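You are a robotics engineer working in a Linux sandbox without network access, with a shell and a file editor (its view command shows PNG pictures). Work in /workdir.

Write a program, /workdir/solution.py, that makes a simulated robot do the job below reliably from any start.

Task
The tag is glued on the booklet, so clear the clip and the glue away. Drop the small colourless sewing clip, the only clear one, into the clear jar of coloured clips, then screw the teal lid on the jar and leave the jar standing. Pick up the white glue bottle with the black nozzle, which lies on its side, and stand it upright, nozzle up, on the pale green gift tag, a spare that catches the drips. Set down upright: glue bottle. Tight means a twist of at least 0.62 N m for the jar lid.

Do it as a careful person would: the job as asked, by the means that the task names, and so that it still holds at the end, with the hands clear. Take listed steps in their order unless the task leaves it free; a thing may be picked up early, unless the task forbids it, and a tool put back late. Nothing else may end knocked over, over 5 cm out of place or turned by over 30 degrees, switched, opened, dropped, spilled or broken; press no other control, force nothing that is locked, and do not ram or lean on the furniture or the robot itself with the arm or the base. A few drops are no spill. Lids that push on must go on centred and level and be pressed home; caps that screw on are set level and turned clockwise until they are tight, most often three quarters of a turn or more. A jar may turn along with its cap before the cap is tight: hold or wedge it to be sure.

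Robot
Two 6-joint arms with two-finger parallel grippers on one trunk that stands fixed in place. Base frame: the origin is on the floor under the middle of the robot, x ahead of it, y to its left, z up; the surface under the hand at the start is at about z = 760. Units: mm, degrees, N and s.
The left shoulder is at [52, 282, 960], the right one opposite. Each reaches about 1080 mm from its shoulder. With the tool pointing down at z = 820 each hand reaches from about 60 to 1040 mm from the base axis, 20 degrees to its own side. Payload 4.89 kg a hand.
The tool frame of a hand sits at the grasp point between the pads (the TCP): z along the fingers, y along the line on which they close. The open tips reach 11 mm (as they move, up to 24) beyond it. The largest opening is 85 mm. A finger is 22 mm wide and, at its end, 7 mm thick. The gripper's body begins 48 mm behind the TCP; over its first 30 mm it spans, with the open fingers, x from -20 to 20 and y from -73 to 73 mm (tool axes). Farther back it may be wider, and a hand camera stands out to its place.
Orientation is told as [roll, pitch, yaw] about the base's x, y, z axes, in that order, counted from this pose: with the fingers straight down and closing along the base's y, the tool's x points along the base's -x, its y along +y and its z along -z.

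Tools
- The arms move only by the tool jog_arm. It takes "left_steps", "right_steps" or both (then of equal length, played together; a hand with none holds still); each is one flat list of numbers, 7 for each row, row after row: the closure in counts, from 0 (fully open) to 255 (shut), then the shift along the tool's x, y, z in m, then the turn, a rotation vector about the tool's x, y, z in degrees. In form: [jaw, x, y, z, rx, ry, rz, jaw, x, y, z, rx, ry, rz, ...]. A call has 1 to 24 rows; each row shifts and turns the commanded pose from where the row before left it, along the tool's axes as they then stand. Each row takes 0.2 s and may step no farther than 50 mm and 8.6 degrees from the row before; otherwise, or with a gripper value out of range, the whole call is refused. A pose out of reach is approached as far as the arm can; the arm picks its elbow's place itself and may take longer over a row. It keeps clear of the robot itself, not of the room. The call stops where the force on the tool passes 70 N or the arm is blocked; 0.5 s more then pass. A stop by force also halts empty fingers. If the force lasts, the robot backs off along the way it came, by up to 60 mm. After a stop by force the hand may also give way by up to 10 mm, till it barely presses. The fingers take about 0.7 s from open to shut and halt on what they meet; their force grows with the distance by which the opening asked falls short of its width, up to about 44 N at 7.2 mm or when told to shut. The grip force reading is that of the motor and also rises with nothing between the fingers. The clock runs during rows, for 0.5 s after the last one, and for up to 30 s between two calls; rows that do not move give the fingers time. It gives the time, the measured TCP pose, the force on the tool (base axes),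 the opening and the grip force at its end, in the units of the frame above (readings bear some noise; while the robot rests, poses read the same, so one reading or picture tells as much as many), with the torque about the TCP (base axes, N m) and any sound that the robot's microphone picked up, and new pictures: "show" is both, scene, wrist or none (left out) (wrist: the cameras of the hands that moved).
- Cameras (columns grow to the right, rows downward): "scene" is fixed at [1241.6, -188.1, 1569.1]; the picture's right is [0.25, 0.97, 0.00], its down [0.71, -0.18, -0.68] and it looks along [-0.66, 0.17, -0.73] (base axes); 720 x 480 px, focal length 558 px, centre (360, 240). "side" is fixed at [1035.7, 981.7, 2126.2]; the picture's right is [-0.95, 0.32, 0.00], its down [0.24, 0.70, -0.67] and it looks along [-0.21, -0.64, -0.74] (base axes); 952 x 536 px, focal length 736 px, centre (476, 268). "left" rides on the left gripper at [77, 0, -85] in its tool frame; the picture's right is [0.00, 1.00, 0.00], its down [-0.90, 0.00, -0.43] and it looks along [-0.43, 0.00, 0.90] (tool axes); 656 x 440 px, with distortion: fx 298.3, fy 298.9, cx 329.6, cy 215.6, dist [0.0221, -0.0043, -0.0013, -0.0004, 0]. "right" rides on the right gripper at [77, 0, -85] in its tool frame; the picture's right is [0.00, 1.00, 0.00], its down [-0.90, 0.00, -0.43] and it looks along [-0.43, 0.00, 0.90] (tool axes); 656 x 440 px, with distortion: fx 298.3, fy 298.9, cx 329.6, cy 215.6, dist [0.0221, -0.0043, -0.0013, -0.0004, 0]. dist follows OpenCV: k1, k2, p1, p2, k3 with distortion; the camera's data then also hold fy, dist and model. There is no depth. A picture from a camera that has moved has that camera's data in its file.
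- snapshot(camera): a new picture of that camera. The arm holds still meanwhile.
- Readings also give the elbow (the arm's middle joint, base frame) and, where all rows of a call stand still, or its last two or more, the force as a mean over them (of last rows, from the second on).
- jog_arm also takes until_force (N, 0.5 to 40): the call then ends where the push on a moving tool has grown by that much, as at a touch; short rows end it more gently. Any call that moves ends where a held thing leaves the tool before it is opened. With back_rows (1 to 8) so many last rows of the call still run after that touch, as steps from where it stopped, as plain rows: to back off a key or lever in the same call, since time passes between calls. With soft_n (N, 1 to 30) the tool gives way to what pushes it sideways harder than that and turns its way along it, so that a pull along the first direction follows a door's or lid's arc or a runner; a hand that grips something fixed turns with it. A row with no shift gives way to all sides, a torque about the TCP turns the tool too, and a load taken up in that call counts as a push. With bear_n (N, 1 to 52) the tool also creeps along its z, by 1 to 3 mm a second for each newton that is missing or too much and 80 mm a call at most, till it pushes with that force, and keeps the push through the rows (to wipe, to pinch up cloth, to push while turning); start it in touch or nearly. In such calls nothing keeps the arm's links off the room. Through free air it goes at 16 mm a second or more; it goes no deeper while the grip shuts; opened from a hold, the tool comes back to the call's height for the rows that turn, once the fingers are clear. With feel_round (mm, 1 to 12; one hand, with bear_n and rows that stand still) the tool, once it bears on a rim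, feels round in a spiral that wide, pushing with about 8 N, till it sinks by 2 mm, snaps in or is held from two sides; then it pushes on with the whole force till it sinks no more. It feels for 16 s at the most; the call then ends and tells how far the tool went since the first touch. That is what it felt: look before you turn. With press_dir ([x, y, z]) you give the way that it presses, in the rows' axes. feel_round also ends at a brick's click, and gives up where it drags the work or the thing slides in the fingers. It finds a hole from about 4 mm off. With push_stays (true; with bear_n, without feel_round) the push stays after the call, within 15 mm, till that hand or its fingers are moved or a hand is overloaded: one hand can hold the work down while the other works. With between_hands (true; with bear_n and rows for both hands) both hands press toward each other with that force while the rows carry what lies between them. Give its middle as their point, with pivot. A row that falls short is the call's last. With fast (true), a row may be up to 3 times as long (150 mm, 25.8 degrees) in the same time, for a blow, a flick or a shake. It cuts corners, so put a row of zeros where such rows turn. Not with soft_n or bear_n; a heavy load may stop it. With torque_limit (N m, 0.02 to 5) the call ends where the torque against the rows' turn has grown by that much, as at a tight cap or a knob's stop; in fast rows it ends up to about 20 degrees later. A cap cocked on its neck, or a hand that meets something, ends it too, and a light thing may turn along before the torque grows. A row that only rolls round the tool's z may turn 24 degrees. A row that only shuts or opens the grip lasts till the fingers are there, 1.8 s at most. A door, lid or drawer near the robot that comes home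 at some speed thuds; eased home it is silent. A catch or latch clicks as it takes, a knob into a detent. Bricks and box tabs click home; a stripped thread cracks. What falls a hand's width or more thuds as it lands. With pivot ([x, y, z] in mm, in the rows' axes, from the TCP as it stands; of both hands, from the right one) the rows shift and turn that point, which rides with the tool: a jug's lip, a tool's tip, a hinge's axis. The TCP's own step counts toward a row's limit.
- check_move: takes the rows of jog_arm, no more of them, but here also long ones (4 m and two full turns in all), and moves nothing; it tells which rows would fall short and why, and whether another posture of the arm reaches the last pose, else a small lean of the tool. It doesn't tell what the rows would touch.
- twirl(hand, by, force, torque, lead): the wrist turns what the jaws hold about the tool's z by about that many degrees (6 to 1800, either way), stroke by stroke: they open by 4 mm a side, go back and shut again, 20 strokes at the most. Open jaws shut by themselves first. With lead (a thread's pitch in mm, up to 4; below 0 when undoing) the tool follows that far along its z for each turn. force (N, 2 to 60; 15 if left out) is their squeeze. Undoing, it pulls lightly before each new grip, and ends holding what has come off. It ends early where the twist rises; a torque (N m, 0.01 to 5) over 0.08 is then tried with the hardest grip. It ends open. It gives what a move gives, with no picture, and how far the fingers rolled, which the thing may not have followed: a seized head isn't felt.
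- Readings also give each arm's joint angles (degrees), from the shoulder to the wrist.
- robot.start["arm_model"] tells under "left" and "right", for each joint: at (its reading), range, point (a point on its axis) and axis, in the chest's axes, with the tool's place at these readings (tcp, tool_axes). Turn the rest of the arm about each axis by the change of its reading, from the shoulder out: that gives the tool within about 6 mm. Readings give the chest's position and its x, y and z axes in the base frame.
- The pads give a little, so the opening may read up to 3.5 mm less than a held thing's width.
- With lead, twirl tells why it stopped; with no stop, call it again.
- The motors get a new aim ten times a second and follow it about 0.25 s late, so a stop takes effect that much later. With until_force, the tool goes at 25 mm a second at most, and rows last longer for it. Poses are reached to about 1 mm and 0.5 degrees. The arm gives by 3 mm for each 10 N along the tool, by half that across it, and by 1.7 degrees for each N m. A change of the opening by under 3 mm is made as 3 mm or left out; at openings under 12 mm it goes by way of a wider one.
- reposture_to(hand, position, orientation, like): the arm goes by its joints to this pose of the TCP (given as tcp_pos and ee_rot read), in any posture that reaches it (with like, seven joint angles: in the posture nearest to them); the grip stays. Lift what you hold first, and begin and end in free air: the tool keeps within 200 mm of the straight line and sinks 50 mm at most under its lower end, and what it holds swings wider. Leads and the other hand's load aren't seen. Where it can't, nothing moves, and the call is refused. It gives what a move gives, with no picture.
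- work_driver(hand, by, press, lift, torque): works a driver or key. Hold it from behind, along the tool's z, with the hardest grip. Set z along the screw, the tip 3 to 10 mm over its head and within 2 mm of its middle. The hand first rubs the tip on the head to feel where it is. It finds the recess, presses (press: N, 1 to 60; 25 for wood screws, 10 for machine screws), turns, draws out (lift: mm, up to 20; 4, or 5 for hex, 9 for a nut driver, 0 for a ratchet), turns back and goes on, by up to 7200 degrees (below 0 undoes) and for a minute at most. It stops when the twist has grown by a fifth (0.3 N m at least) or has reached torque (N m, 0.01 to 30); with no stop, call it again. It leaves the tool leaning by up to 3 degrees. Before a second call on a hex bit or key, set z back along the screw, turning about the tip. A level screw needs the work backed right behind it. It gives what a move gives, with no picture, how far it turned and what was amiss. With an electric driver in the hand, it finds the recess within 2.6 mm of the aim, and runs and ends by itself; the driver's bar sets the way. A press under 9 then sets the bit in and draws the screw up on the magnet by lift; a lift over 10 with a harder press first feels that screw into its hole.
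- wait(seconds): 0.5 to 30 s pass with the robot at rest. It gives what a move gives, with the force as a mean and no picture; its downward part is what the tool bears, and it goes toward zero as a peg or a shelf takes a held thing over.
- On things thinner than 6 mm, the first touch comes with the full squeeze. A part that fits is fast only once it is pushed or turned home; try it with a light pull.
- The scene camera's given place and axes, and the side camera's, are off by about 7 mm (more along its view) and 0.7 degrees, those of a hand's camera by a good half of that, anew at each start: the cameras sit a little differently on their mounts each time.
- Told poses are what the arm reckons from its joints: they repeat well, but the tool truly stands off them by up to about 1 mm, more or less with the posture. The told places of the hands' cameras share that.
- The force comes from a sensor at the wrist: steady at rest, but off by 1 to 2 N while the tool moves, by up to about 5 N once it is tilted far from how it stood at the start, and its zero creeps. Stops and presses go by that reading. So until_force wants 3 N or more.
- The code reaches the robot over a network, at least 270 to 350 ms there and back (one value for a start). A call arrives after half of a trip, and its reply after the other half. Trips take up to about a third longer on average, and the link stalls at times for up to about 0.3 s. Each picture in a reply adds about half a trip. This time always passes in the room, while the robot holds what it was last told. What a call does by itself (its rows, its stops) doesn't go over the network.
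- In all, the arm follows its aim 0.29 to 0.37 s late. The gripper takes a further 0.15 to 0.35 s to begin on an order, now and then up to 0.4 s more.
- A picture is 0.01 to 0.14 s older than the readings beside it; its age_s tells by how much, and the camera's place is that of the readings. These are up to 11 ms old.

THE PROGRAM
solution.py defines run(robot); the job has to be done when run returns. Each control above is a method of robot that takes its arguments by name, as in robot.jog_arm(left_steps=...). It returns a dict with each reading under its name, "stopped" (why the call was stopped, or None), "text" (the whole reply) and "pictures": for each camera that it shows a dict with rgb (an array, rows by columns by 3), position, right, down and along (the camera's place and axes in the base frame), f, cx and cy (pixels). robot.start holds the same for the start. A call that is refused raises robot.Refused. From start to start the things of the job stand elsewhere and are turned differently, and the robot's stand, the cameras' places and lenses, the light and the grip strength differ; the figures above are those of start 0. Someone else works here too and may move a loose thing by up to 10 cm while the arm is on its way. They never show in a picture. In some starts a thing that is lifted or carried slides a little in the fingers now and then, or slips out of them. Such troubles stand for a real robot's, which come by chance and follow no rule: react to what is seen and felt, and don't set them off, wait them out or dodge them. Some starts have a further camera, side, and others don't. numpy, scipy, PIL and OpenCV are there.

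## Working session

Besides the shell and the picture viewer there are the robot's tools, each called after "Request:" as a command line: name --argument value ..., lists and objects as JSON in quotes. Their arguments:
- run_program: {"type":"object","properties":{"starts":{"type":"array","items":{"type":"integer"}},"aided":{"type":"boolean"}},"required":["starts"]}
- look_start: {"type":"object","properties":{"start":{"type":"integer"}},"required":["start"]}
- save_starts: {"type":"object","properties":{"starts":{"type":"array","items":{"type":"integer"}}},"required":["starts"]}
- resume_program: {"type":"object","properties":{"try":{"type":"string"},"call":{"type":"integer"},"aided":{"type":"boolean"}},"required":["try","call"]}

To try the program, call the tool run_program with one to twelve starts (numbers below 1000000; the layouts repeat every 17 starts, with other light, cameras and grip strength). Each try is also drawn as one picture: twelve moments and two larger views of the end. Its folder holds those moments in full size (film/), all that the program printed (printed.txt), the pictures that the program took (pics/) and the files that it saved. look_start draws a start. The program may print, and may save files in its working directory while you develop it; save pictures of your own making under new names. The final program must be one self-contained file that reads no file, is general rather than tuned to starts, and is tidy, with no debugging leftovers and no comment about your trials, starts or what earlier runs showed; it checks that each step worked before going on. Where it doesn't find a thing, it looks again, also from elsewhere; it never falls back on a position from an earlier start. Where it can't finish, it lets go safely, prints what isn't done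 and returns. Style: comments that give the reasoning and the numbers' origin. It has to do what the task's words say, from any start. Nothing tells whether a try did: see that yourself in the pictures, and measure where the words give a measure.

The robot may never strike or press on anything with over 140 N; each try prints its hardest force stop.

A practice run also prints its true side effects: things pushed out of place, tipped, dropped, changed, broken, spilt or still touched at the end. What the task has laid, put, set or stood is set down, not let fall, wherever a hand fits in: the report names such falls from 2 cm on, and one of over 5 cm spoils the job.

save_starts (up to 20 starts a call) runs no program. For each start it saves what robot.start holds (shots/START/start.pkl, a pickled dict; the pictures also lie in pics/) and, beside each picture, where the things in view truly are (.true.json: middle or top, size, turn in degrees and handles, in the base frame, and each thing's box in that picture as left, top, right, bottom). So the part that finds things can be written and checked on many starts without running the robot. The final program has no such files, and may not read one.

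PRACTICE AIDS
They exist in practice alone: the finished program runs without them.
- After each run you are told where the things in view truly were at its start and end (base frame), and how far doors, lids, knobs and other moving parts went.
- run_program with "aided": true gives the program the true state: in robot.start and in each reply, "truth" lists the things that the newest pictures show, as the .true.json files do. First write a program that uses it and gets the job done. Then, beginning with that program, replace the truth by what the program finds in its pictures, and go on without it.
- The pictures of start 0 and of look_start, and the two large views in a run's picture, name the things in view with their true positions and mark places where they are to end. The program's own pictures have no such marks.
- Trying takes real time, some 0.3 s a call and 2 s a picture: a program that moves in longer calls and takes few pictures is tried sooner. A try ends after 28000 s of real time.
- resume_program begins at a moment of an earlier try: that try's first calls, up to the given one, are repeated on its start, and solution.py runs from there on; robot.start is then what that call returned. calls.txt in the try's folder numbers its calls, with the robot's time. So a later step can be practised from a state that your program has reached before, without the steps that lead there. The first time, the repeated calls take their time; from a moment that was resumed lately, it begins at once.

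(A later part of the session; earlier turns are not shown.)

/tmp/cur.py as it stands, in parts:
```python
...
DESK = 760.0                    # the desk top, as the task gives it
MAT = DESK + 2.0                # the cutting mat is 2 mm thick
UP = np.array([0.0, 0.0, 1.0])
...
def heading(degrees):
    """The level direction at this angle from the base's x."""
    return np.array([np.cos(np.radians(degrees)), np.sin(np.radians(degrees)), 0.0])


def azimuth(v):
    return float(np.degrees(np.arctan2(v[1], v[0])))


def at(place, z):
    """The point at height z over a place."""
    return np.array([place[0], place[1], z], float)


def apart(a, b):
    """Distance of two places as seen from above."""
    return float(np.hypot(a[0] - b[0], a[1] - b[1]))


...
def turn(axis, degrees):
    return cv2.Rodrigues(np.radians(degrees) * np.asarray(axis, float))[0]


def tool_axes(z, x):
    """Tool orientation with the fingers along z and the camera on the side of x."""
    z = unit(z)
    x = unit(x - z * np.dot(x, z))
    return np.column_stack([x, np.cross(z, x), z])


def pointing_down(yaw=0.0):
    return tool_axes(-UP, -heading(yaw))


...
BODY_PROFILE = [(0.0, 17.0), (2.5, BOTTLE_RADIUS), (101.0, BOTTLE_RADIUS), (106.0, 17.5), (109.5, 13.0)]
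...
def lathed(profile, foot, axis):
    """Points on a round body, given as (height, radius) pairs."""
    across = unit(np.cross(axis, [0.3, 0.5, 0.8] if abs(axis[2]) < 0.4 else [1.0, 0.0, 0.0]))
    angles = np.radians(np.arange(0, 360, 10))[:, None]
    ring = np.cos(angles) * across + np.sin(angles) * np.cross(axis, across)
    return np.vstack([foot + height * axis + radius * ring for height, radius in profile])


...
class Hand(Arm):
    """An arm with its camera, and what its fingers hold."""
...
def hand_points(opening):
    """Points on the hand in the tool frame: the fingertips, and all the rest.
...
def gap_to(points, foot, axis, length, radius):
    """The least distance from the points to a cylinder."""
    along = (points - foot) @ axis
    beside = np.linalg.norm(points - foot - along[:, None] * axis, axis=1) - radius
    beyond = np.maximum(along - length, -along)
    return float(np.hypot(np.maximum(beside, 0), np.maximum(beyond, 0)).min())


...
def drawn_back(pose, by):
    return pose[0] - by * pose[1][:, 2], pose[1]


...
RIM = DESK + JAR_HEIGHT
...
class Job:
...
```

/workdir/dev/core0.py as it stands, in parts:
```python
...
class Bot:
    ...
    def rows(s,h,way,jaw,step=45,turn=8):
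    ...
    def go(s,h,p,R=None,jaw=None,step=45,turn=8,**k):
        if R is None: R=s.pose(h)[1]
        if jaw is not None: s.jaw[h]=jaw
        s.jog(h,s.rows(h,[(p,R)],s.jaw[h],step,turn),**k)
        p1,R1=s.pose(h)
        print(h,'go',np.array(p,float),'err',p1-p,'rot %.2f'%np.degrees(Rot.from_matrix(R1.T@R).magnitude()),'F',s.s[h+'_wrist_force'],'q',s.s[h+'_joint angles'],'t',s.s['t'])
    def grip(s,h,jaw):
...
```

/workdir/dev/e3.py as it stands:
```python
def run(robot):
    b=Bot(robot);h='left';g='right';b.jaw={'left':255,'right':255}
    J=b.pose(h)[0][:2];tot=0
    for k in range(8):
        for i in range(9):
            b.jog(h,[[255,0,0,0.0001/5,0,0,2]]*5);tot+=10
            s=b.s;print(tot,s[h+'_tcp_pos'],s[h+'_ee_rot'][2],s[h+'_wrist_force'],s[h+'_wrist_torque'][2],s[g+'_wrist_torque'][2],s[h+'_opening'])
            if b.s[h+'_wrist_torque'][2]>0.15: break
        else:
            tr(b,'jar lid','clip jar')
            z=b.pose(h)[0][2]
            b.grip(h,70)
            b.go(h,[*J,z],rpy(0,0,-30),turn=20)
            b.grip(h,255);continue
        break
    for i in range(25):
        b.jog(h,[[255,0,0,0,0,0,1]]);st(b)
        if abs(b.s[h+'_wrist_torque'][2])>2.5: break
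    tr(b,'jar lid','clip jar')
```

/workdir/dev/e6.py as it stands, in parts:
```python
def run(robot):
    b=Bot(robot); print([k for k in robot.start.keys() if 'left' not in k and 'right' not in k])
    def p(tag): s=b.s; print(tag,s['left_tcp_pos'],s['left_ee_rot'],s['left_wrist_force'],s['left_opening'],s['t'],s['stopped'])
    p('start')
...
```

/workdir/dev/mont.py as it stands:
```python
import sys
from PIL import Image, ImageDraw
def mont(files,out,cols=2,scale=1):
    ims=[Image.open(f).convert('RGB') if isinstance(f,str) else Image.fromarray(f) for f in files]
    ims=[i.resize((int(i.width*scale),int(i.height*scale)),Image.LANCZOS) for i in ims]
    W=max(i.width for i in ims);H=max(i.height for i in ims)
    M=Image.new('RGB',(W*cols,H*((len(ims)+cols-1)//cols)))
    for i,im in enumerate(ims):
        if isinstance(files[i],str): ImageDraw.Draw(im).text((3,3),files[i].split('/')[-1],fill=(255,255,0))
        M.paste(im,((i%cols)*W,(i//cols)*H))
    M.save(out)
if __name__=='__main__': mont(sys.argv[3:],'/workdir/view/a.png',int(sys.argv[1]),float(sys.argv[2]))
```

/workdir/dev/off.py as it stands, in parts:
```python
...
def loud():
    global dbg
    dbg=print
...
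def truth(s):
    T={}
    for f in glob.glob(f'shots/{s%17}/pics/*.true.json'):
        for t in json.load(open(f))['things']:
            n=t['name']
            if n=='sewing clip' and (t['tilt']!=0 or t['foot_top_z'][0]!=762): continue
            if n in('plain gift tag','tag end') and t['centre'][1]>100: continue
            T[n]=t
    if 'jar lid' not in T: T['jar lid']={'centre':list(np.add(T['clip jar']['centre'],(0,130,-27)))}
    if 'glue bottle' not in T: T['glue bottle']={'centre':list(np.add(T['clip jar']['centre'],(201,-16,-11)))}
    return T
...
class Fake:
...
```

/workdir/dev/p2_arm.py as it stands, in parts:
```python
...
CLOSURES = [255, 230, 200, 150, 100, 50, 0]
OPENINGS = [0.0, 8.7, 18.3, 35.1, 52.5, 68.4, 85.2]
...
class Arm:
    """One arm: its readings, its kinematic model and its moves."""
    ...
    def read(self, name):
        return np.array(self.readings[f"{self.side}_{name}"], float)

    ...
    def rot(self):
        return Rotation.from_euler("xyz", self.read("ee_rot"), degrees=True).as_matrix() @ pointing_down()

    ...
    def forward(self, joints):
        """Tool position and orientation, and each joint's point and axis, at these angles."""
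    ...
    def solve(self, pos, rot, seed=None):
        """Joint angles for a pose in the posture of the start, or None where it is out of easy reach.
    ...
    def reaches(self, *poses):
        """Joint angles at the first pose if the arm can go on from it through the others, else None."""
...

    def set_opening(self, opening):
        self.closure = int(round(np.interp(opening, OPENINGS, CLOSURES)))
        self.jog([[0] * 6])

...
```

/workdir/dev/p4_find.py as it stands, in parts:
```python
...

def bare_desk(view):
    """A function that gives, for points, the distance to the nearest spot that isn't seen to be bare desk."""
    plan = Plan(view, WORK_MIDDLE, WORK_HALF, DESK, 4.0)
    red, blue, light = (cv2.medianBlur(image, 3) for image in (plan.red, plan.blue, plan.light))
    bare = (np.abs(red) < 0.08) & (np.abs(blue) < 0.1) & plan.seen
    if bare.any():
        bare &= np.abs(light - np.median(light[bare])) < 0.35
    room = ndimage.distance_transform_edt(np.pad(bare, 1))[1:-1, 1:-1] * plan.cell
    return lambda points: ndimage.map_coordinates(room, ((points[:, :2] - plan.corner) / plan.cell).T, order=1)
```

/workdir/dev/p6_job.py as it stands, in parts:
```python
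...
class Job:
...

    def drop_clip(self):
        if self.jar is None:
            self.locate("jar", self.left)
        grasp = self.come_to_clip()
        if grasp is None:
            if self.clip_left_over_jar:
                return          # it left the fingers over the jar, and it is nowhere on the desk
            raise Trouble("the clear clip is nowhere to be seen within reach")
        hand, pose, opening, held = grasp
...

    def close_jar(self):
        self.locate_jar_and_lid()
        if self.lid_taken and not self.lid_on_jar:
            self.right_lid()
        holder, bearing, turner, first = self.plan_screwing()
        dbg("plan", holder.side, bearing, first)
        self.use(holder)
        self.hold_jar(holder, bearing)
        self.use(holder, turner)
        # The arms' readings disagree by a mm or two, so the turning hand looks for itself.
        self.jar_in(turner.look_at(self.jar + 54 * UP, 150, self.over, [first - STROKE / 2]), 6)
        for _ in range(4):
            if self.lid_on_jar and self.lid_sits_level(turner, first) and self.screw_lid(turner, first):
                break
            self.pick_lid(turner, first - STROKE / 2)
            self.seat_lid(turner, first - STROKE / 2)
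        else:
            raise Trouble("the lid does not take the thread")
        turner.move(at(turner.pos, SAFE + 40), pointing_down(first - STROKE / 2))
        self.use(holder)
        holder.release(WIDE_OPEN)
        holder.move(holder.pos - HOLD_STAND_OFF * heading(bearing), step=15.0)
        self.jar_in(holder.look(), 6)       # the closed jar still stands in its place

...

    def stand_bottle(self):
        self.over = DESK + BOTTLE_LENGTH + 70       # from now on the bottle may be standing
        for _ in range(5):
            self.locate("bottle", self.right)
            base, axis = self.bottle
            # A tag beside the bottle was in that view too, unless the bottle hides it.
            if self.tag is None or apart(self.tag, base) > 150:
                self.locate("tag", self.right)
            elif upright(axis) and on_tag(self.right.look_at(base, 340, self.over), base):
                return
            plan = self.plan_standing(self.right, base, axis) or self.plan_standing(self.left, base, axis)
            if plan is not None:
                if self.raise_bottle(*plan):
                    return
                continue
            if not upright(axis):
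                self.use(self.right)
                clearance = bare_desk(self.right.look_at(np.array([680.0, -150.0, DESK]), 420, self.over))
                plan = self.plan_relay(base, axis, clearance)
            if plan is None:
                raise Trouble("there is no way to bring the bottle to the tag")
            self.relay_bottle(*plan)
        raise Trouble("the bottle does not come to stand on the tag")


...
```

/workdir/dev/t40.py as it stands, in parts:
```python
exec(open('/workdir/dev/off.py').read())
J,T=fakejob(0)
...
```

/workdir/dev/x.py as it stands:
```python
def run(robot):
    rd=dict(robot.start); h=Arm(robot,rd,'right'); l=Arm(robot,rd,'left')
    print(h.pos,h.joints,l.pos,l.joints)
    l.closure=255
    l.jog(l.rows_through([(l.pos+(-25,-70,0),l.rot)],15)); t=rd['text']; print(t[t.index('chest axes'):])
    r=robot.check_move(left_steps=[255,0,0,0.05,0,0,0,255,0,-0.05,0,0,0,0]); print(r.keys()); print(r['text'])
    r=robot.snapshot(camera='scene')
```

```bash
cd /workdir && cat > dev/dry.py <<'EOF'
# kinematic dry run: python3 dev/dry.py FIRST LAST [v]   (no pictures; perception is the truth)
exec(open('/workdir/dev/off.py').read())
import io,multiprocessing
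class Refused(Exception): pass
class V:
    def __init__(s,h): s.pos=h.pos; s.hand_rot=h.rot
    def balance(s,t): pass
class World:
    Refused=Refused
    def __init__(s,seed):
        s.rng=r=np.random.default_rng(seed); n=seed%17; s.start=dict(Fake(n).start); T=truth(n); g=lambda k:np.array(T[k]['centre'],float)
        s.T={'jar':[at(g('clip jar'),DESK),UP],'lid':[at(g('jar lid'),DESK),UP],'bottle':[at(g('glue bottle')-73*heading(56),781),heading(56)],
             'tag':[at(g('plain gift tag')+((g('tag end')-g('plain gift tag'))/3 if 'tag end' in T else 0),DESK),UP],
             'clip':[at(g('sewing clip'),MAT),heading(T['sewing clip']['turn'] if 'turn' in T['sewing clip'] else r.uniform(0,180))]}
        s.mat_x=s.T['jar'][0][0]+70; s.edge=s.T['jar'][0][0]-235
        s.victim=r.choice(['clip','jar','lid','bottle','tag','flip']); s.early=r.random()<0.4; s.moved=None
        s.rd=dict(s.start); s.arm={k:Arm(s,s.rd,k) for k in('left','right')}; s.q={k:a.joints for k,a in s.arm.items()}
        s.open={'left':85.2,'right':85.2}; s.held={'left':None,'right':None}; s.worst={}; s.short=[]; s.t=0; s.turned=0; s.on_jar=False; s.in_jar=False; s.twist=0
        if s.early and s.victim!='flip': s.move()
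    def mid(s,k): return s.T[k][0]+(70*s.T[k][1] if k=='bottle' else 0)
    def pts(s,k): return s.T[k][0]+np.arange(0,151,15)[:,None]*s.T[k][1] if k=='bottle' else s.T[k][0][None]
    def move(s):
        k=s.victim; R={'clip':15,'jar':29,'lid':26,'bottle':20,'tag':40}
        for _ in range(100):
            d=s.rng.uniform(50,100)*heading(s.rng.uniform(0,360)); p=s.pts(k)+d
            if p[:,0].min()<s.edge+30: continue
            if all(np.linalg.norm((p[:,None]-s.pts(o))[...,:2],axis=2).min()>R[k]+R[o]+20 for o in s.T if o!=k) and all(np.linalg.norm(s.arm[a].forward(s.q[a])[0]-p,axis=1).min()>70 for a in s.q):
                s.T[k][0]=s.T[k][0]+d; s.moved=(k,np.round(s.mid(k)[:2])); return
        s.moved=(k,None)
    def ik(s,a,pos,rot,j):
        j=j.copy()
        for _ in range(30):
            p,r,points,axes=a.forward(j); e=np.r_[pos-p,300*Rotation.from_matrix(rot@r.T).as_rotvec()]
            if np.linalg.norm(e)<0.1: return j
            J=np.vstack([np.cross(axes,p-points).T,300*axes.T]); st=np.linalg.solve(J.T@J+4*np.eye(6),J.T@e)
            j=np.clip(j+np.degrees(st)*min(1,0.2/np.abs(st).max()),a.limits[:,0],a.limits[:,1])
    def body(s,k):
        p,r,P,A=s.arm[k].forward(s.q[k]); seg=lambda a,b,n,rad:[(*(a+(b-a)*t),rad) for t in np.linspace(0,1,n)]
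        links=np.array(seg(P[2],P[3],8,45)+seg(P[3],P[4],4,58)+seg(P[4],P[5],3,58))
        tips,rest=hand_points(s.open[k]); return links,p+tips@r.T,p+rest@r.T
    def low(s,key,v):
        if v<s.worst.get(key,(1e9,))[0]: s.worst[key]=(round(float(v)),s.phase,round(s.t))
    def check(s,k):
        o='left' if k=='right' else 'right'; L,tips,H=s.body(k); L2,t2,H2=s.body(o); d=lambda a,b:np.linalg.norm(a[:,None,:3]-b[:,:3],axis=2)
        hand,hand2=np.vstack([tips,H]),np.vstack([t2,H2])
        s.low('link-link',(d(L,L2)-L[:,3:]-L2[:,3]).min()); s.low('link-hand',min((d(L,hand2)-L[:,3:]).min(),(d(L2,hand)-L2[:,3:]).min()))
        s.low('link-desk',(L[:,2]-L[:,3])[L[:,0]>s.edge-50].min()-DESK if (L[:,0]>s.edge-50).any() else 999); s.low('hand-desk',H[:,2].min()-DESK)
        for n,ln,rad in(('jar',70,29),('bottle',125,19.5),('lid',12,26)):
            if n in [h and h[0] for h in s.held.values()] or n=='lid' and s.on_jar: continue
            g=gap_to(hand,*s.T[n],ln,rad)
            if np.linalg.norm(s.arm[k].forward(s.q[k])[0]-s.mid(n))>(95 if n!='lid' else 45): s.low('hand-'+n,g)
            s.low('link-'+n,min(gap_to(l[None,:3],*s.T[n],ln,rad)-l[3] for l in L[7:]))
    def lowest(s,k):
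        h=s.held[k]; tips=s.body(k)[1]; z=tips[:,2].min()-(MAT if s.phase=='drop_clip' else DESK)
        if s.open[k]<1 and apart(tips.mean(0),s.T['lid'][0])<20 and s.T['lid'][1][2]>0: z-=12
        if h and h[0]=='bottle': z=min(z,lathed(BODY_PROFILE,*s.T['bottle'])[:,2].min()-DESK)
        if h and h[0]=='lid': z=min(z,lathed([(0,26),(12,26)],*s.T['lid'])[:,2].min()-(RIM if apart(s.T['lid'][0],s.T['jar'][0])<10 else DESK))
        return z
    def report(s,stopped=None):
        for k,a in s.arm.items():
            p,r=a.forward(s.q[k])[:2]; j=np.zeros(7); j[a.used]=s.q[k]
            s.rd.update({k+'_tcp_pos':p,k+'_ee_rot':Rotation.from_matrix(r@pointing_down().T).as_euler('xyz',degrees=True),k+'_joint angles':j,k+'_opening':s.open[k],k+'_wrist_torque':[0,0,s.twist if s.held[k] and s.held[k][0]=='lid' else 0]})
        s.rd['stopped']=stopped; return dict(s.rd)
    def wait(s,seconds): s.t+=1; return s.report()
    def jog_arm(s,until_force=None,bear_n=None,pivot=None,**st):
        (k,flat),=st.items(); k=k[:-6]; a=s.arm[k]; rows=np.reshape(flat,(-1,7)); s.t+=0.9
        if len(rows)>24 or np.linalg.norm(rows[:,1:4],axis=1).max()>0.05 or (np.linalg.norm(rows[:,4:6],axis=1)>1e-9)[np.linalg.norm(rows[:,4:],axis=1)>8.6].any() or np.abs(rows[:,6]).max()>24: raise Refused('row too long')
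        p,r=a.forward(s.q[k])[:2]
        want=float(np.interp(rows[0,0],CLOSURES[::-1],OPENINGS[::-1]))
        if rows[0,0]==255 and not s.held[k]:
            s.open[k]=0
            for n,w,c in(('lid',52,s.T['lid'][0]+6*s.T['lid'][1]),('clip',10,s.T['clip'][0]),('jar',57,s.T['jar'][0]+30*UP),('bottle',37,s.T['bottle'][0]+62*s.T['bottle'][1])):
                l=r.T@(c-p)
                if abs(l[0])<25 and abs(l[1])<8 and -5<l[2]<32 and not(n=='clip' and s.in_jar): s.open[k]=w; s.held[k]=(n,r.T@(s.T[n][0]-p),r.T@s.T[n][1]); break
        elif rows[0,0]<255:
            if s.held[k] and s.held[k][0]=='clip': s.in_jar=apart(s.T['clip'][0],s.T['jar'][0])<12
            if s.held[k] and s.held[k][0]=='lid': s.on_jar=apart(s.T['lid'][0],s.T['jar'][0])<8
            s.held[k]=None; s.open[k]=want
        if bear_n: rows=rows.copy(); rows[0,3]+=max(0,s.T['lid'][0][2]-RIM+7)/1000
        for i,row in enumerate(rows):
            s.t+=0.2; pv=np.array(pivot if pivot else (0,0,0.)); r2=r@turn(row[4:],1.0); p=p+r@(row[1:4]*1000+pv)-r2@pv; r=r2
            z0=s.lowest(k); j=s.ik(a,p,r,s.q[k])
            if j is None: s.short.append((s.phase,k,np.round(p).tolist())); break
            s.low('joint step',-np.abs(j-s.q[k]).max()); s.q[k]=j
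            if s.held[k]:
                n,l,ax=s.held[k]; s.T[n]=[p+r@l,r@ax]
                if n=='lid' and s.on_jar and not bear_n: s.turned+=row[6]; s.twist=max(0.05,(s.turned-255)*0.07)
                if n=='lid' and s.victim=='flip' and not s.moved and p[2]>850:
                    s.moved=('flip',None); s.held[k]=None; s.open[k]=0; c=at(p,DESK)+s.rng.uniform(0,30)*heading(s.rng.uniform(0,150)); s.T['lid']=[c+12*UP,-UP]; return s.report('stopped: left the tool')
            s.check(k)
            if until_force and s.lowest(k)<0 and s.lowest(k)<z0: return s.report('touch')
            if not s.moved and s.victim!='flip' and 90<np.linalg.norm(p-s.mid(s.victim))<170 and not any(s.held.values()) and not s.in_jar*(s.victim=='clip') and not s.on_jar*(s.victim in('jar','lid')): s.move()
        return s.report()
def patch(w):
    G=globals(); T=w.T
    Hand.look=lambda h:(h.readings.update(w.wait(0.5)),V(h))[1]
    near=lambda v,k,d=330:apart(v.pos,w.mid(k))<d
    lid=lambda:T['lid'][0]-(12*UP if T['lid'][1][2]<0 else 0)
    G.update(find_mount=lambda v,m:m,hide_bottle=lambda *a:None,
      find_bottle=lambda v:tuple(T['bottle']) if near(v,'bottle') else None,find_tag=lambda v:T['tag'][0].copy() if near(v,'tag') else None,
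      find_lid=lambda v,foot=DESK:at(lid(),foot) if near(v,'lid') and abs(lid()[2]-foot)<15 else None,
      find_jar=lambda v,last=None:at(T['jar'][0],DESK) if near(v,'jar') and not w.on_jar else None,
      jar_near=lambda v,p,r:(at(T['jar'][0],DESK),0.1) if apart(p,T['jar'][0])<r else (p,0.0),
      find_lid_near=lambda v,f,a:(T['lid'][0].copy(),a) if T['lid'][1]@a>0 else (T['lid'][0]+12*T['lid'][1],a),
      lies_at=lambda v,b,a:np.linalg.norm(b-T['bottle'][0])<7,find_upright_bottle=lambda v,b,a:tuple(T['bottle']),
      on_tag=lambda v,b:apart(b,T['tag'][0])<8)
    Job.clips_in=lambda s,v,m,half,misfit=0:[(1.0,T['clip'][0]+4*UP,azimuth(T['clip'][1]))] if near(v,'clip') and apart(m,T['clip'][0])<half and not w.in_jar else []
    def bare(v):
        def f(p):
            d=np.minimum(np.minimum(p[:,0]-w.edge,w.mat_x-p[:,0]),480-np.abs(p[:,1]))
            for k,r in(('jar',35),('tag',40),('lid',28)): d=np.minimum(d,np.linalg.norm((p-T[k][0])[:,:2],axis=1)-r)
            return d
        return f
    G['bare_desk']=bare
    class P: red=blue=np.zeros(1); seen=np.ones(1,bool); __init__=lambda *a:None
    G['Plan']=P
    for n in('survey','drop_clip','close_jar','stand_bottle'):
        f=getattr(Job,n); f=getattr(f,'raw',f)
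        def g(s,f=f,n=n):
            if n!='survey': w.phase=n
            return f(s)
        g.raw=f; setattr(Job,n,g)
    w.phase='survey'
dbg_view=dbg_mount=lambda *a:None
LIM={'link-link':25,'link-hand':25,'link-desk':25,'hand-desk':4,'hand-jar':5,'hand-lid':3,'hand-bottle':5,'link-jar':15,'link-bottle':15,'link-lid':15,'joint step':-25}
def one(seed):
    w=World(seed); patch(w); out=io.StringIO(); t0=time.time()
    with contextlib.redirect_stdout(sys.stdout if 'v' in sys.argv else out):
        try: run(w)
        except Exception as e:
            import traceback; print('CRASH',traceback.format_exc()[-400:])
    ok=w.in_jar and w.on_jar and w.T['lid'][1][2]>0.9 and w.turned>260 and apart(w.T['bottle'][0],w.T['tag'][0])<8 and w.T['bottle'][1][2]>0.99
    bad={k:v for k,v in w.worst.items() if v[0]<LIM[k]}
    return seed,ok,w.moved,round(w.t),round(time.time()-t0),bad,w.short[:3],out.getvalue().strip().split('\n'),w.worst
if __name__=='__main__':
    if 'v' in sys.argv: loud()
    seeds=range(int(sys.argv[1]),int(sys.argv[2]))
    R=list(map(one,seeds)) if len(seeds)==1 else multiprocessing.Pool().map(one,seeds,1)
    for r in R:
        if not r[1] or r[5] or r[6] or len(seeds)==1: print(*r[:7],sorted(set(l[l.find(':')+1:][:70] for l in r[7] if l!='Done.')) if not r[1] else '')
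    print(sum(r[1] for r in R),'of',len(R),'ok; cpu max',max(r[4] for r in R)); print({k:min(r[8].get(k,(999,))[0] for r in R) for k in LIM})
EOF
nproc; time python3 dev/dry.py 0 1 v 2>&1 | tail -40 | cut -c1-200
```

```text
2
   turn 63 0.05 [749.98  30.   842.34] [0. 0. 0.]
   turn 75 0.05 [749.98  30.   842.22] [0. 0. 0.]
   turn 85 0.05 [749.98  30.   842.11] [0. 0. 0.]
grasp lid 52.0 [749.98  30.   842.11]
   turn 91 0.05 [749.98  30.   842.04] [0. 0. 0.]
   turn 102 0.05 [749.98  30.   841.92] [0. 0. 0.]
   turn 114 0.05 [749.98  30.   841.8 ] [0. 0. 0.]
   turn 125 0.05 [749.98  30.   841.68] [0. 0. 0.]
   turn 137 0.05 [749.98  30.   841.56] [0. 0. 0.]
   turn 148 0.05 [749.98  30.   841.44] [0. 0. 0.]
   turn 160 0.05 [749.98  30.   841.32] [0. 0. 0.]
   turn 170 0.05 [749.98  30.   841.21] [0. 0. 0.]
grasp lid 52.0 [749.98  30.   841.21]
   turn 176 0.05 [749.98  30.   841.15] [0. 0. 0.]
   turn 187 0.05 [749.98  29.99 841.02] [0. 0. 0.]
   turn 199 0.05 [749.98  29.99 840.9 ] [0. 0. 0.]
   turn 210 0.05 [749.98  29.99 840.78] [0. 0. 0.]
   turn 222 0.05 [749.98  29.99 840.66] [0. 0. 0.]
   turn 233 0.05 [749.98  29.99 840.54] [0. 0. 0.]
   turn 245 0.05 [749.98  29.99 840.42] [0. 0. 0.]
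   turn 255 0.05 [749.98  29.99 840.31] [0. 0. 0.]
grasp lid 52.0 [749.98  29.99 840.31]
   turn 261 0.42 [749.98  29.99 840.25] [0. 0. 0.]
   turn 267 0.85 [749.98  29.99 840.18] [0. 0. 0.]
jar_in 0.1 [750.  30. 760.] [750.  30. 760.]
  saw bottle (array([929.86, -93.38, 781.  ]), array([0.56, 0.83, 0.  ]))
  saw tag [ 675.   -191.33  760.  ]
  saw bottle (array([929.86, -93.38, 781.  ]), array([0.56, 0.83, 0.  ]))
  saw tag [ 675.   -191.33  760.  ]
grasp bottle 37.0 [956.73 -53.49 790.82]
set_down True [-0.04 -0.   -0.44] [0. 0. 0.] [0. 0. 0.]
  saw bottle (array([ 770.67, -182.89,  778.57]), array([-0.44,  0.9 , -0.  ]))
  saw tag [ 675.   -191.33  760.  ]
grasp bottle 37.0 [ 737.83 -115.59  788.4 ]
bottle in hand (array([ 675.01, -191.33,  785.  ]), array([ 0., -0.,  1.])) [ 675.   -191.33  760.  ] [ 675.   -191.33  760.  ]
set_down True [-0.01  0.   -0.4 ] [0. 0. 0.] [0. 0. 0.]
Done.
0 True (np.str_('bottle'), array([969., -35.])) 291 2 {'link-desk': (13, 'close_jar', 199), 'hand-jar': (2, 'drop_clip', 77)} [] 
1 of 1 ok; cpu max 2
{'link-link': 86, 'link-hand': 31, 'link-desk': 13, 'hand-desk': 8, 'hand-jar': 2, 'hand-lid': 23, 'hand-bottle': 46, 'link-jar': 36, 'link-bottle': 53, 'link-lid': 96, 'joint step': -17}
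real	0m3.016s
user	0m3.003s
sys	0m0.076s
```

```bash
cd /workdir && sed -i "s/'link-desk':25/'link-desk':8/; s/'hand-jar':5/'hand-jar':1/; s/s.victim=r.choice(\(.*'flip'\]\));/s.victim=str(r.choice(\1));/; s/np.round(s.mid(k)\[:2\]))/np.round(s.mid(k)[:2]).tolist())/" dev/dry.py && export OMP_NUM_THREADS=1 && time python3 dev/dry.py 0 170 2>&1 | grep -v "'flip'" | cut -c1-330
```

```text
38 True ('jar', [825.0, -4.0]) 292 2 {'link-link': (-25, 'close_jar', 121), 'link-hand': (-33, 'close_jar', 119)} [] 
46 True ('jar', [824.0, -3.0]) 291 2 {'link-link': (-10, 'close_jar', 119), 'link-hand': (-20, 'close_jar', 122)} [] 
47 False ('bottle', [1053.0, 0.0]) 309 5 {} [] [' stand the glue bottle on the green tag.', ' the bottle is not where it should be.', ' there is no way to bring the bottle to the tag.']
54 False ('jar', [818.0, 121.0]) 135 2 {} [] [' screw the lid on the jar; stand the glue bottle on the green tag.', ' the hands cannot both get at the jar.']
67 True ('bottle', [896.0, -26.0]) 288 2 {'link-link': (-37, 'close_jar', 119), 'link-hand': (-50, 'close_jar', 121), 'link-lid': (10, 'close_jar', 101)} [] 
68 False ('bottle', [1030.0, -1.0]) 290 4 {} [] [' stand the glue bottle on the green tag.', ' there is no way to bring the bottle to the tag.']
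75 True ('jar', [827.0, -4.0]) 290 2 {'link-link': (-9, 'close_jar', 116), 'link-hand': (-19, 'close_jar', 119)} [] 
82 True ('bottle', [866.0, 65.0]) 289 2 {'link-link': (-41, 'close_jar', 118), 'link-hand': (-52, 'close_jar', 120), 'hand-bottle': (2, 'close_jar', 194), 'hand-lid': (2, 'close_jar', 99), 'link-lid': (5, 'close_jar', 100)} [] 
93 True ('bottle', [862.0, -50.0]) 284 2 {'link-bottle': (12, 'close_jar', 103)} [] 
115 False ('jar', [891.0, 30.0]) 138 2 {} [] [' screw the lid on the jar; stand the glue bottle on the green tag.', ' the hands cannot both get at the jar.']
124 True ('tag', [590.0, -443.0]) 327 2 {} [('stand_bottle', 'right', [484.0, -443.0, 901.0]), ('stand_bottle', 'right', [484.0, -443.0, 901.0])] 
131 True ('jar', [800.0, 58.0]) 291 2 {'link-link': (6, 'close_jar', 122), 'link-hand': (-11, 'close_jar', 121)} [] 
161 True ('bottle', [846.0, -21.0]) 286 2 {'link-link': (-37, 'close_jar', 119), 'link-hand': (-50, 'close_jar', 121), 'link-lid': (10, 'close_jar', 102)} [] 
141 of 170 ok; cpu max 5
{'link-link': -41, 'link-hand': -52, 'link-desk': 12, 'hand-desk': 8, 'hand-jar': 2, 'hand-lid': 0, 'hand-bottle': 2, 'link-jar': 28, 'link-bottle': 12, 'link-lid': 5, 'joint step': -20}
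real	3m48.898s
user	7m32.776s
sys	0m0.303s
```

```bash
cd /workdir && cat > dev/t41.py <<'EOF'
import sys; sys.argv=['x']
__name__='m'; exec(open('/workdir/dev/dry.py').read())
w=World(0); w.phase=''; L,R=w.arm['left'],w.arm['right']; res=[]
for giver,taker in((L,R),(R,L)):
  out=[]
  for x,y,z,dip,az,groll,troll in itertools.product((550,650),(0,),(1050,1120),(0,25,35,45),(90,70,55,110),(0,90,-90,180),(90,-90)):
    d=heading(-az*giver.outward)*np.cos(np.radians(dip))-np.sin(np.radians(dip))*UP
    g=np.array([x,y,z],float),tool_axes(d,UP)@turn(UP,groll*giver.outward); t=g[0]+36*d,g[1]@turn((1,0,0),180)@turn(UP,troll*giver.outward)
    a=giver.reaches(g,drawn_back(g,60))
    if a is None: continue
    b=taker.reaches(drawn_back(t,60),t)
    if b is None: continue
    w.worst={}; w.q[giver.side]=a; w.q[taker.side]=taker.solve(*t); w.check('left'); w.check('right')
    m=max(np.abs(a-giver.home).max(),np.abs(b-taker.home).max())
    out.append((round(m),x,z,dip,az,groll,troll,np.round(a).tolist(),np.round(b).tolist(),w.worst['link-link'][0],w.worst['link-hand'][0],w.worst['link-desk'][0]))
  print(giver.side,len(out))
  for o in sorted(out)[:14]: print(o)
EOF
python3 dev/t41.py
```

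```text
Traceback (most recent call last):
  File "/workdir/dev/t41.py", line 13, in <module>
    w.worst={}; w.q[giver.side]=a; w.q[taker.side]=taker.solve(*t); w.check('left'); w.check('right')
                                                                    ~~~~~~~^^^^^^^^
  File "<string>", line 44, in check
  File "<string>", line 38, in body
  File "dev/p2_arm.py", line 57, in forward
    for point, axis, angle in zip(self.points, self.axes, joints - self.home):
                                                          ~~~~~~~^~~~~~~~~~~
TypeError: unsupported operand type(s) for -: 'NoneType' and 'float'
```

```bash
cd /workdir && sed -i 's/taker.solve(\*t);/taker.solve(*t,seed=b);/' dev/t41.py && python3 dev/t41.py
```

```text
left 98
(113, 550, 1050, 25, 55, 180, -90, [16.0, 16.0, 125.0, 199.0, 55.0, -19.0], [3.0, 64.0, 50.0, -17.0, 40.0, 56.0], 204, 114, 157)
(114, 550, 1050, 25, 70, 180, -90, [11.0, 16.0, 122.0, 185.0, 39.0, -36.0], [-0.0, 57.0, 69.0, -18.0, 32.0, 41.0], 204, 114, 157)
(119, 550, 1120, 25, 55, 180, -90, [16.0, 8.0, 121.0, 187.0, 55.0, -19.0], [3.0, 60.0, 48.0, -23.0, 40.0, 56.0], 204, 114, 227)
(121, 550, 1120, 25, 70, 180, -90, [11.0, 9.0, 118.0, 174.0, 39.0, -36.0], [-0.0, 51.0, 68.0, -25.0, 32.0, 41.0], 204, 114, 227)
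(122, 550, 1050, 35, 55, 180, -90, [17.0, 11.0, 121.0, 181.0, 60.0, -24.0], [5.0, 71.0, 48.0, -26.0, 45.0, 45.0], 204, 114, 126)
(123, 550, 1050, 25, 55, 180, 90, [16.0, 16.0, 125.0, 199.0, 55.0, -19.0], [3.0, 64.0, 50.0, -17.0, 40.0, -124.0], 204, 114, 157)
(123, 550, 1050, 35, 70, 180, -90, [13.0, 11.0, 118.0, 167.0, 47.0, -42.0], [3.0, 64.0, 66.0, -27.0, 39.0, 29.0], 204, 114, 103)
(123, 550, 1120, 25, 55, 180, 90, [16.0, 8.0, 121.0, 187.0, 55.0, -19.0], [3.0, 60.0, 48.0, -23.0, 40.0, -124.0], 204, 114, 227)
(127, 550, 1120, 35, 55, 180, -90, [17.0, 4.0, 116.0, 169.0, 60.0, -24.0], [5.0, 65.0, 48.0, -31.0, 45.0, 45.0], 204, 114, 196)
(128, 550, 1120, 35, 70, 180, -90, [13.0, 5.0, 113.0, 156.0, 47.0, -42.0], [3.0, 58.0, 67.0, -32.0, 39.0, 29.0], 204, 114, 173)
(130, 550, 1050, 25, 90, 0, 90, [8.0, 15.0, 114.0, 145.0, 26.0, 108.0], [-2.0, 52.0, 88.0, -34.0, 25.0, 6.0], 204, 114, 100)
(130, 550, 1050, 25, 90, 180, -90, [8.0, 15.0, 114.0, 145.0, 26.0, -72.0], [-2.0, 52.0, 88.0, -34.0, 25.0, 6.0], 204, 114, 100)
(131, 650, 1050, 25, 70, 180, -90, [9.0, 25.0, 107.0, 178.0, 37.0, -38.0], [-0.0, 72.0, 37.0, -35.0, 32.0, 41.0], 204, 114, 157)
(133, 550, 1120, 45, 55, 180, -90, [19.0, 3.0, 110.0, 153.0, 66.0, -27.0], [8.0, 70.0, 49.0, -37.0, 51.0, 36.0], 204, 114, 143)
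right 110
(107, 550, 1050, 25, 55, 180, -90, [16.0, 16.0, 125.0, 199.0, 55.0, -19.0], [3.0, 64.0, 50.0, -17.0, 40.0, 56.0], 204, 114, 157)
(108, 550, 1050, 25, 70, 180, -90, [11.0, 16.0, 122.0, 185.0, 39.0, -36.0], [-0.0, 57.0, 69.0, -18.0, 32.0, 41.0], 204, 114, 157)
(113, 550, 1120, 25, 55, 180, -90, [16.0, 8.0, 121.0, 187.0, 55.0, -19.0], [3.0, 60.0, 48.0, -23.0, 40.0, 56.0], 204, 114, 227)
(115, 550, 1120, 25, 70, 180, -90, [11.0, 9.0, 118.0, 174.0, 39.0, -36.0], [-0.0, 51.0, 68.0, -25.0, 32.0, 41.0], 204, 114, 227)
(116, 550, 1050, 35, 55, 180, -90, [17.0, 11.0, 121.0, 181.0, 60.0, -24.0], [5.0, 71.0, 48.0, -26.0, 45.0, 45.0], 204, 114, 126)
(117, 550, 1050, 35, 70, 180, -90, [13.0, 11.0, 118.0, 167.0, 47.0, -42.0], [2.0, 64.0, 66.0, -27.0, 39.0, 29.0], 204, 114, 103)
(121, 550, 1120, 35, 55, 180, -90, [17.0, 4.0, 116.0, 169.0, 60.0, -24.0], [5.0, 65.0, 48.0, -31.0, 45.0, 45.0], 204, 114, 196)
(122, 550, 1120, 35, 70, 180, -90, [13.0, 5.0, 113.0, 156.0, 47.0, -42.0], [3.0, 58.0, 67.0, -32.0, 39.0, 29.0], 204, 114, 173)
(124, 550, 1050, 25, 90, 0, 90, [8.0, 15.0, 114.0, 145.0, 26.0, 108.0], [-2.0, 52.0, 88.0, -34.0, 25.0, 6.0], 204, 114, 100)
(124, 550, 1050, 25, 90, 90, -90, [8.0, 15.0, 114.0, 145.0, 26.0, 18.0], [-2.0, 52.0, 88.0, -34.0, 25.0, 96.0], 204, 114, 100)
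(124, 550, 1050, 25, 90, 90, 90, [8.0, 15.0, 114.0, 145.0, 26.0, 18.0], [-2.0, 52.0, 88.0, -34.0, 25.0, -84.0], 204, 114, 100)
(124, 550, 1050, 25, 90, 180, -90, [8.0, 15.0, 114.0, 145.0, 26.0, -72.0], [-2.0, 52.0, 88.0, -34.0, 25.0, 6.0], 204, 114, 100)
(125, 650, 1050, 25, 70, 180, -90, [9.0, 25.0, 107.0, 178.0, 37.0, -38.0], [-0.0, 72.0, 37.0, -35.0, 32.0, 41.0], 204, 114, 157)
(127, 550, 1050, 25, 55, 180, 90, [16.0, 16.0, 125.0, 199.0, 55.0, -19.0], [3.0, 64.0, 50.0, -17.0, 40.0, -124.0], 204, 114, 157)
```

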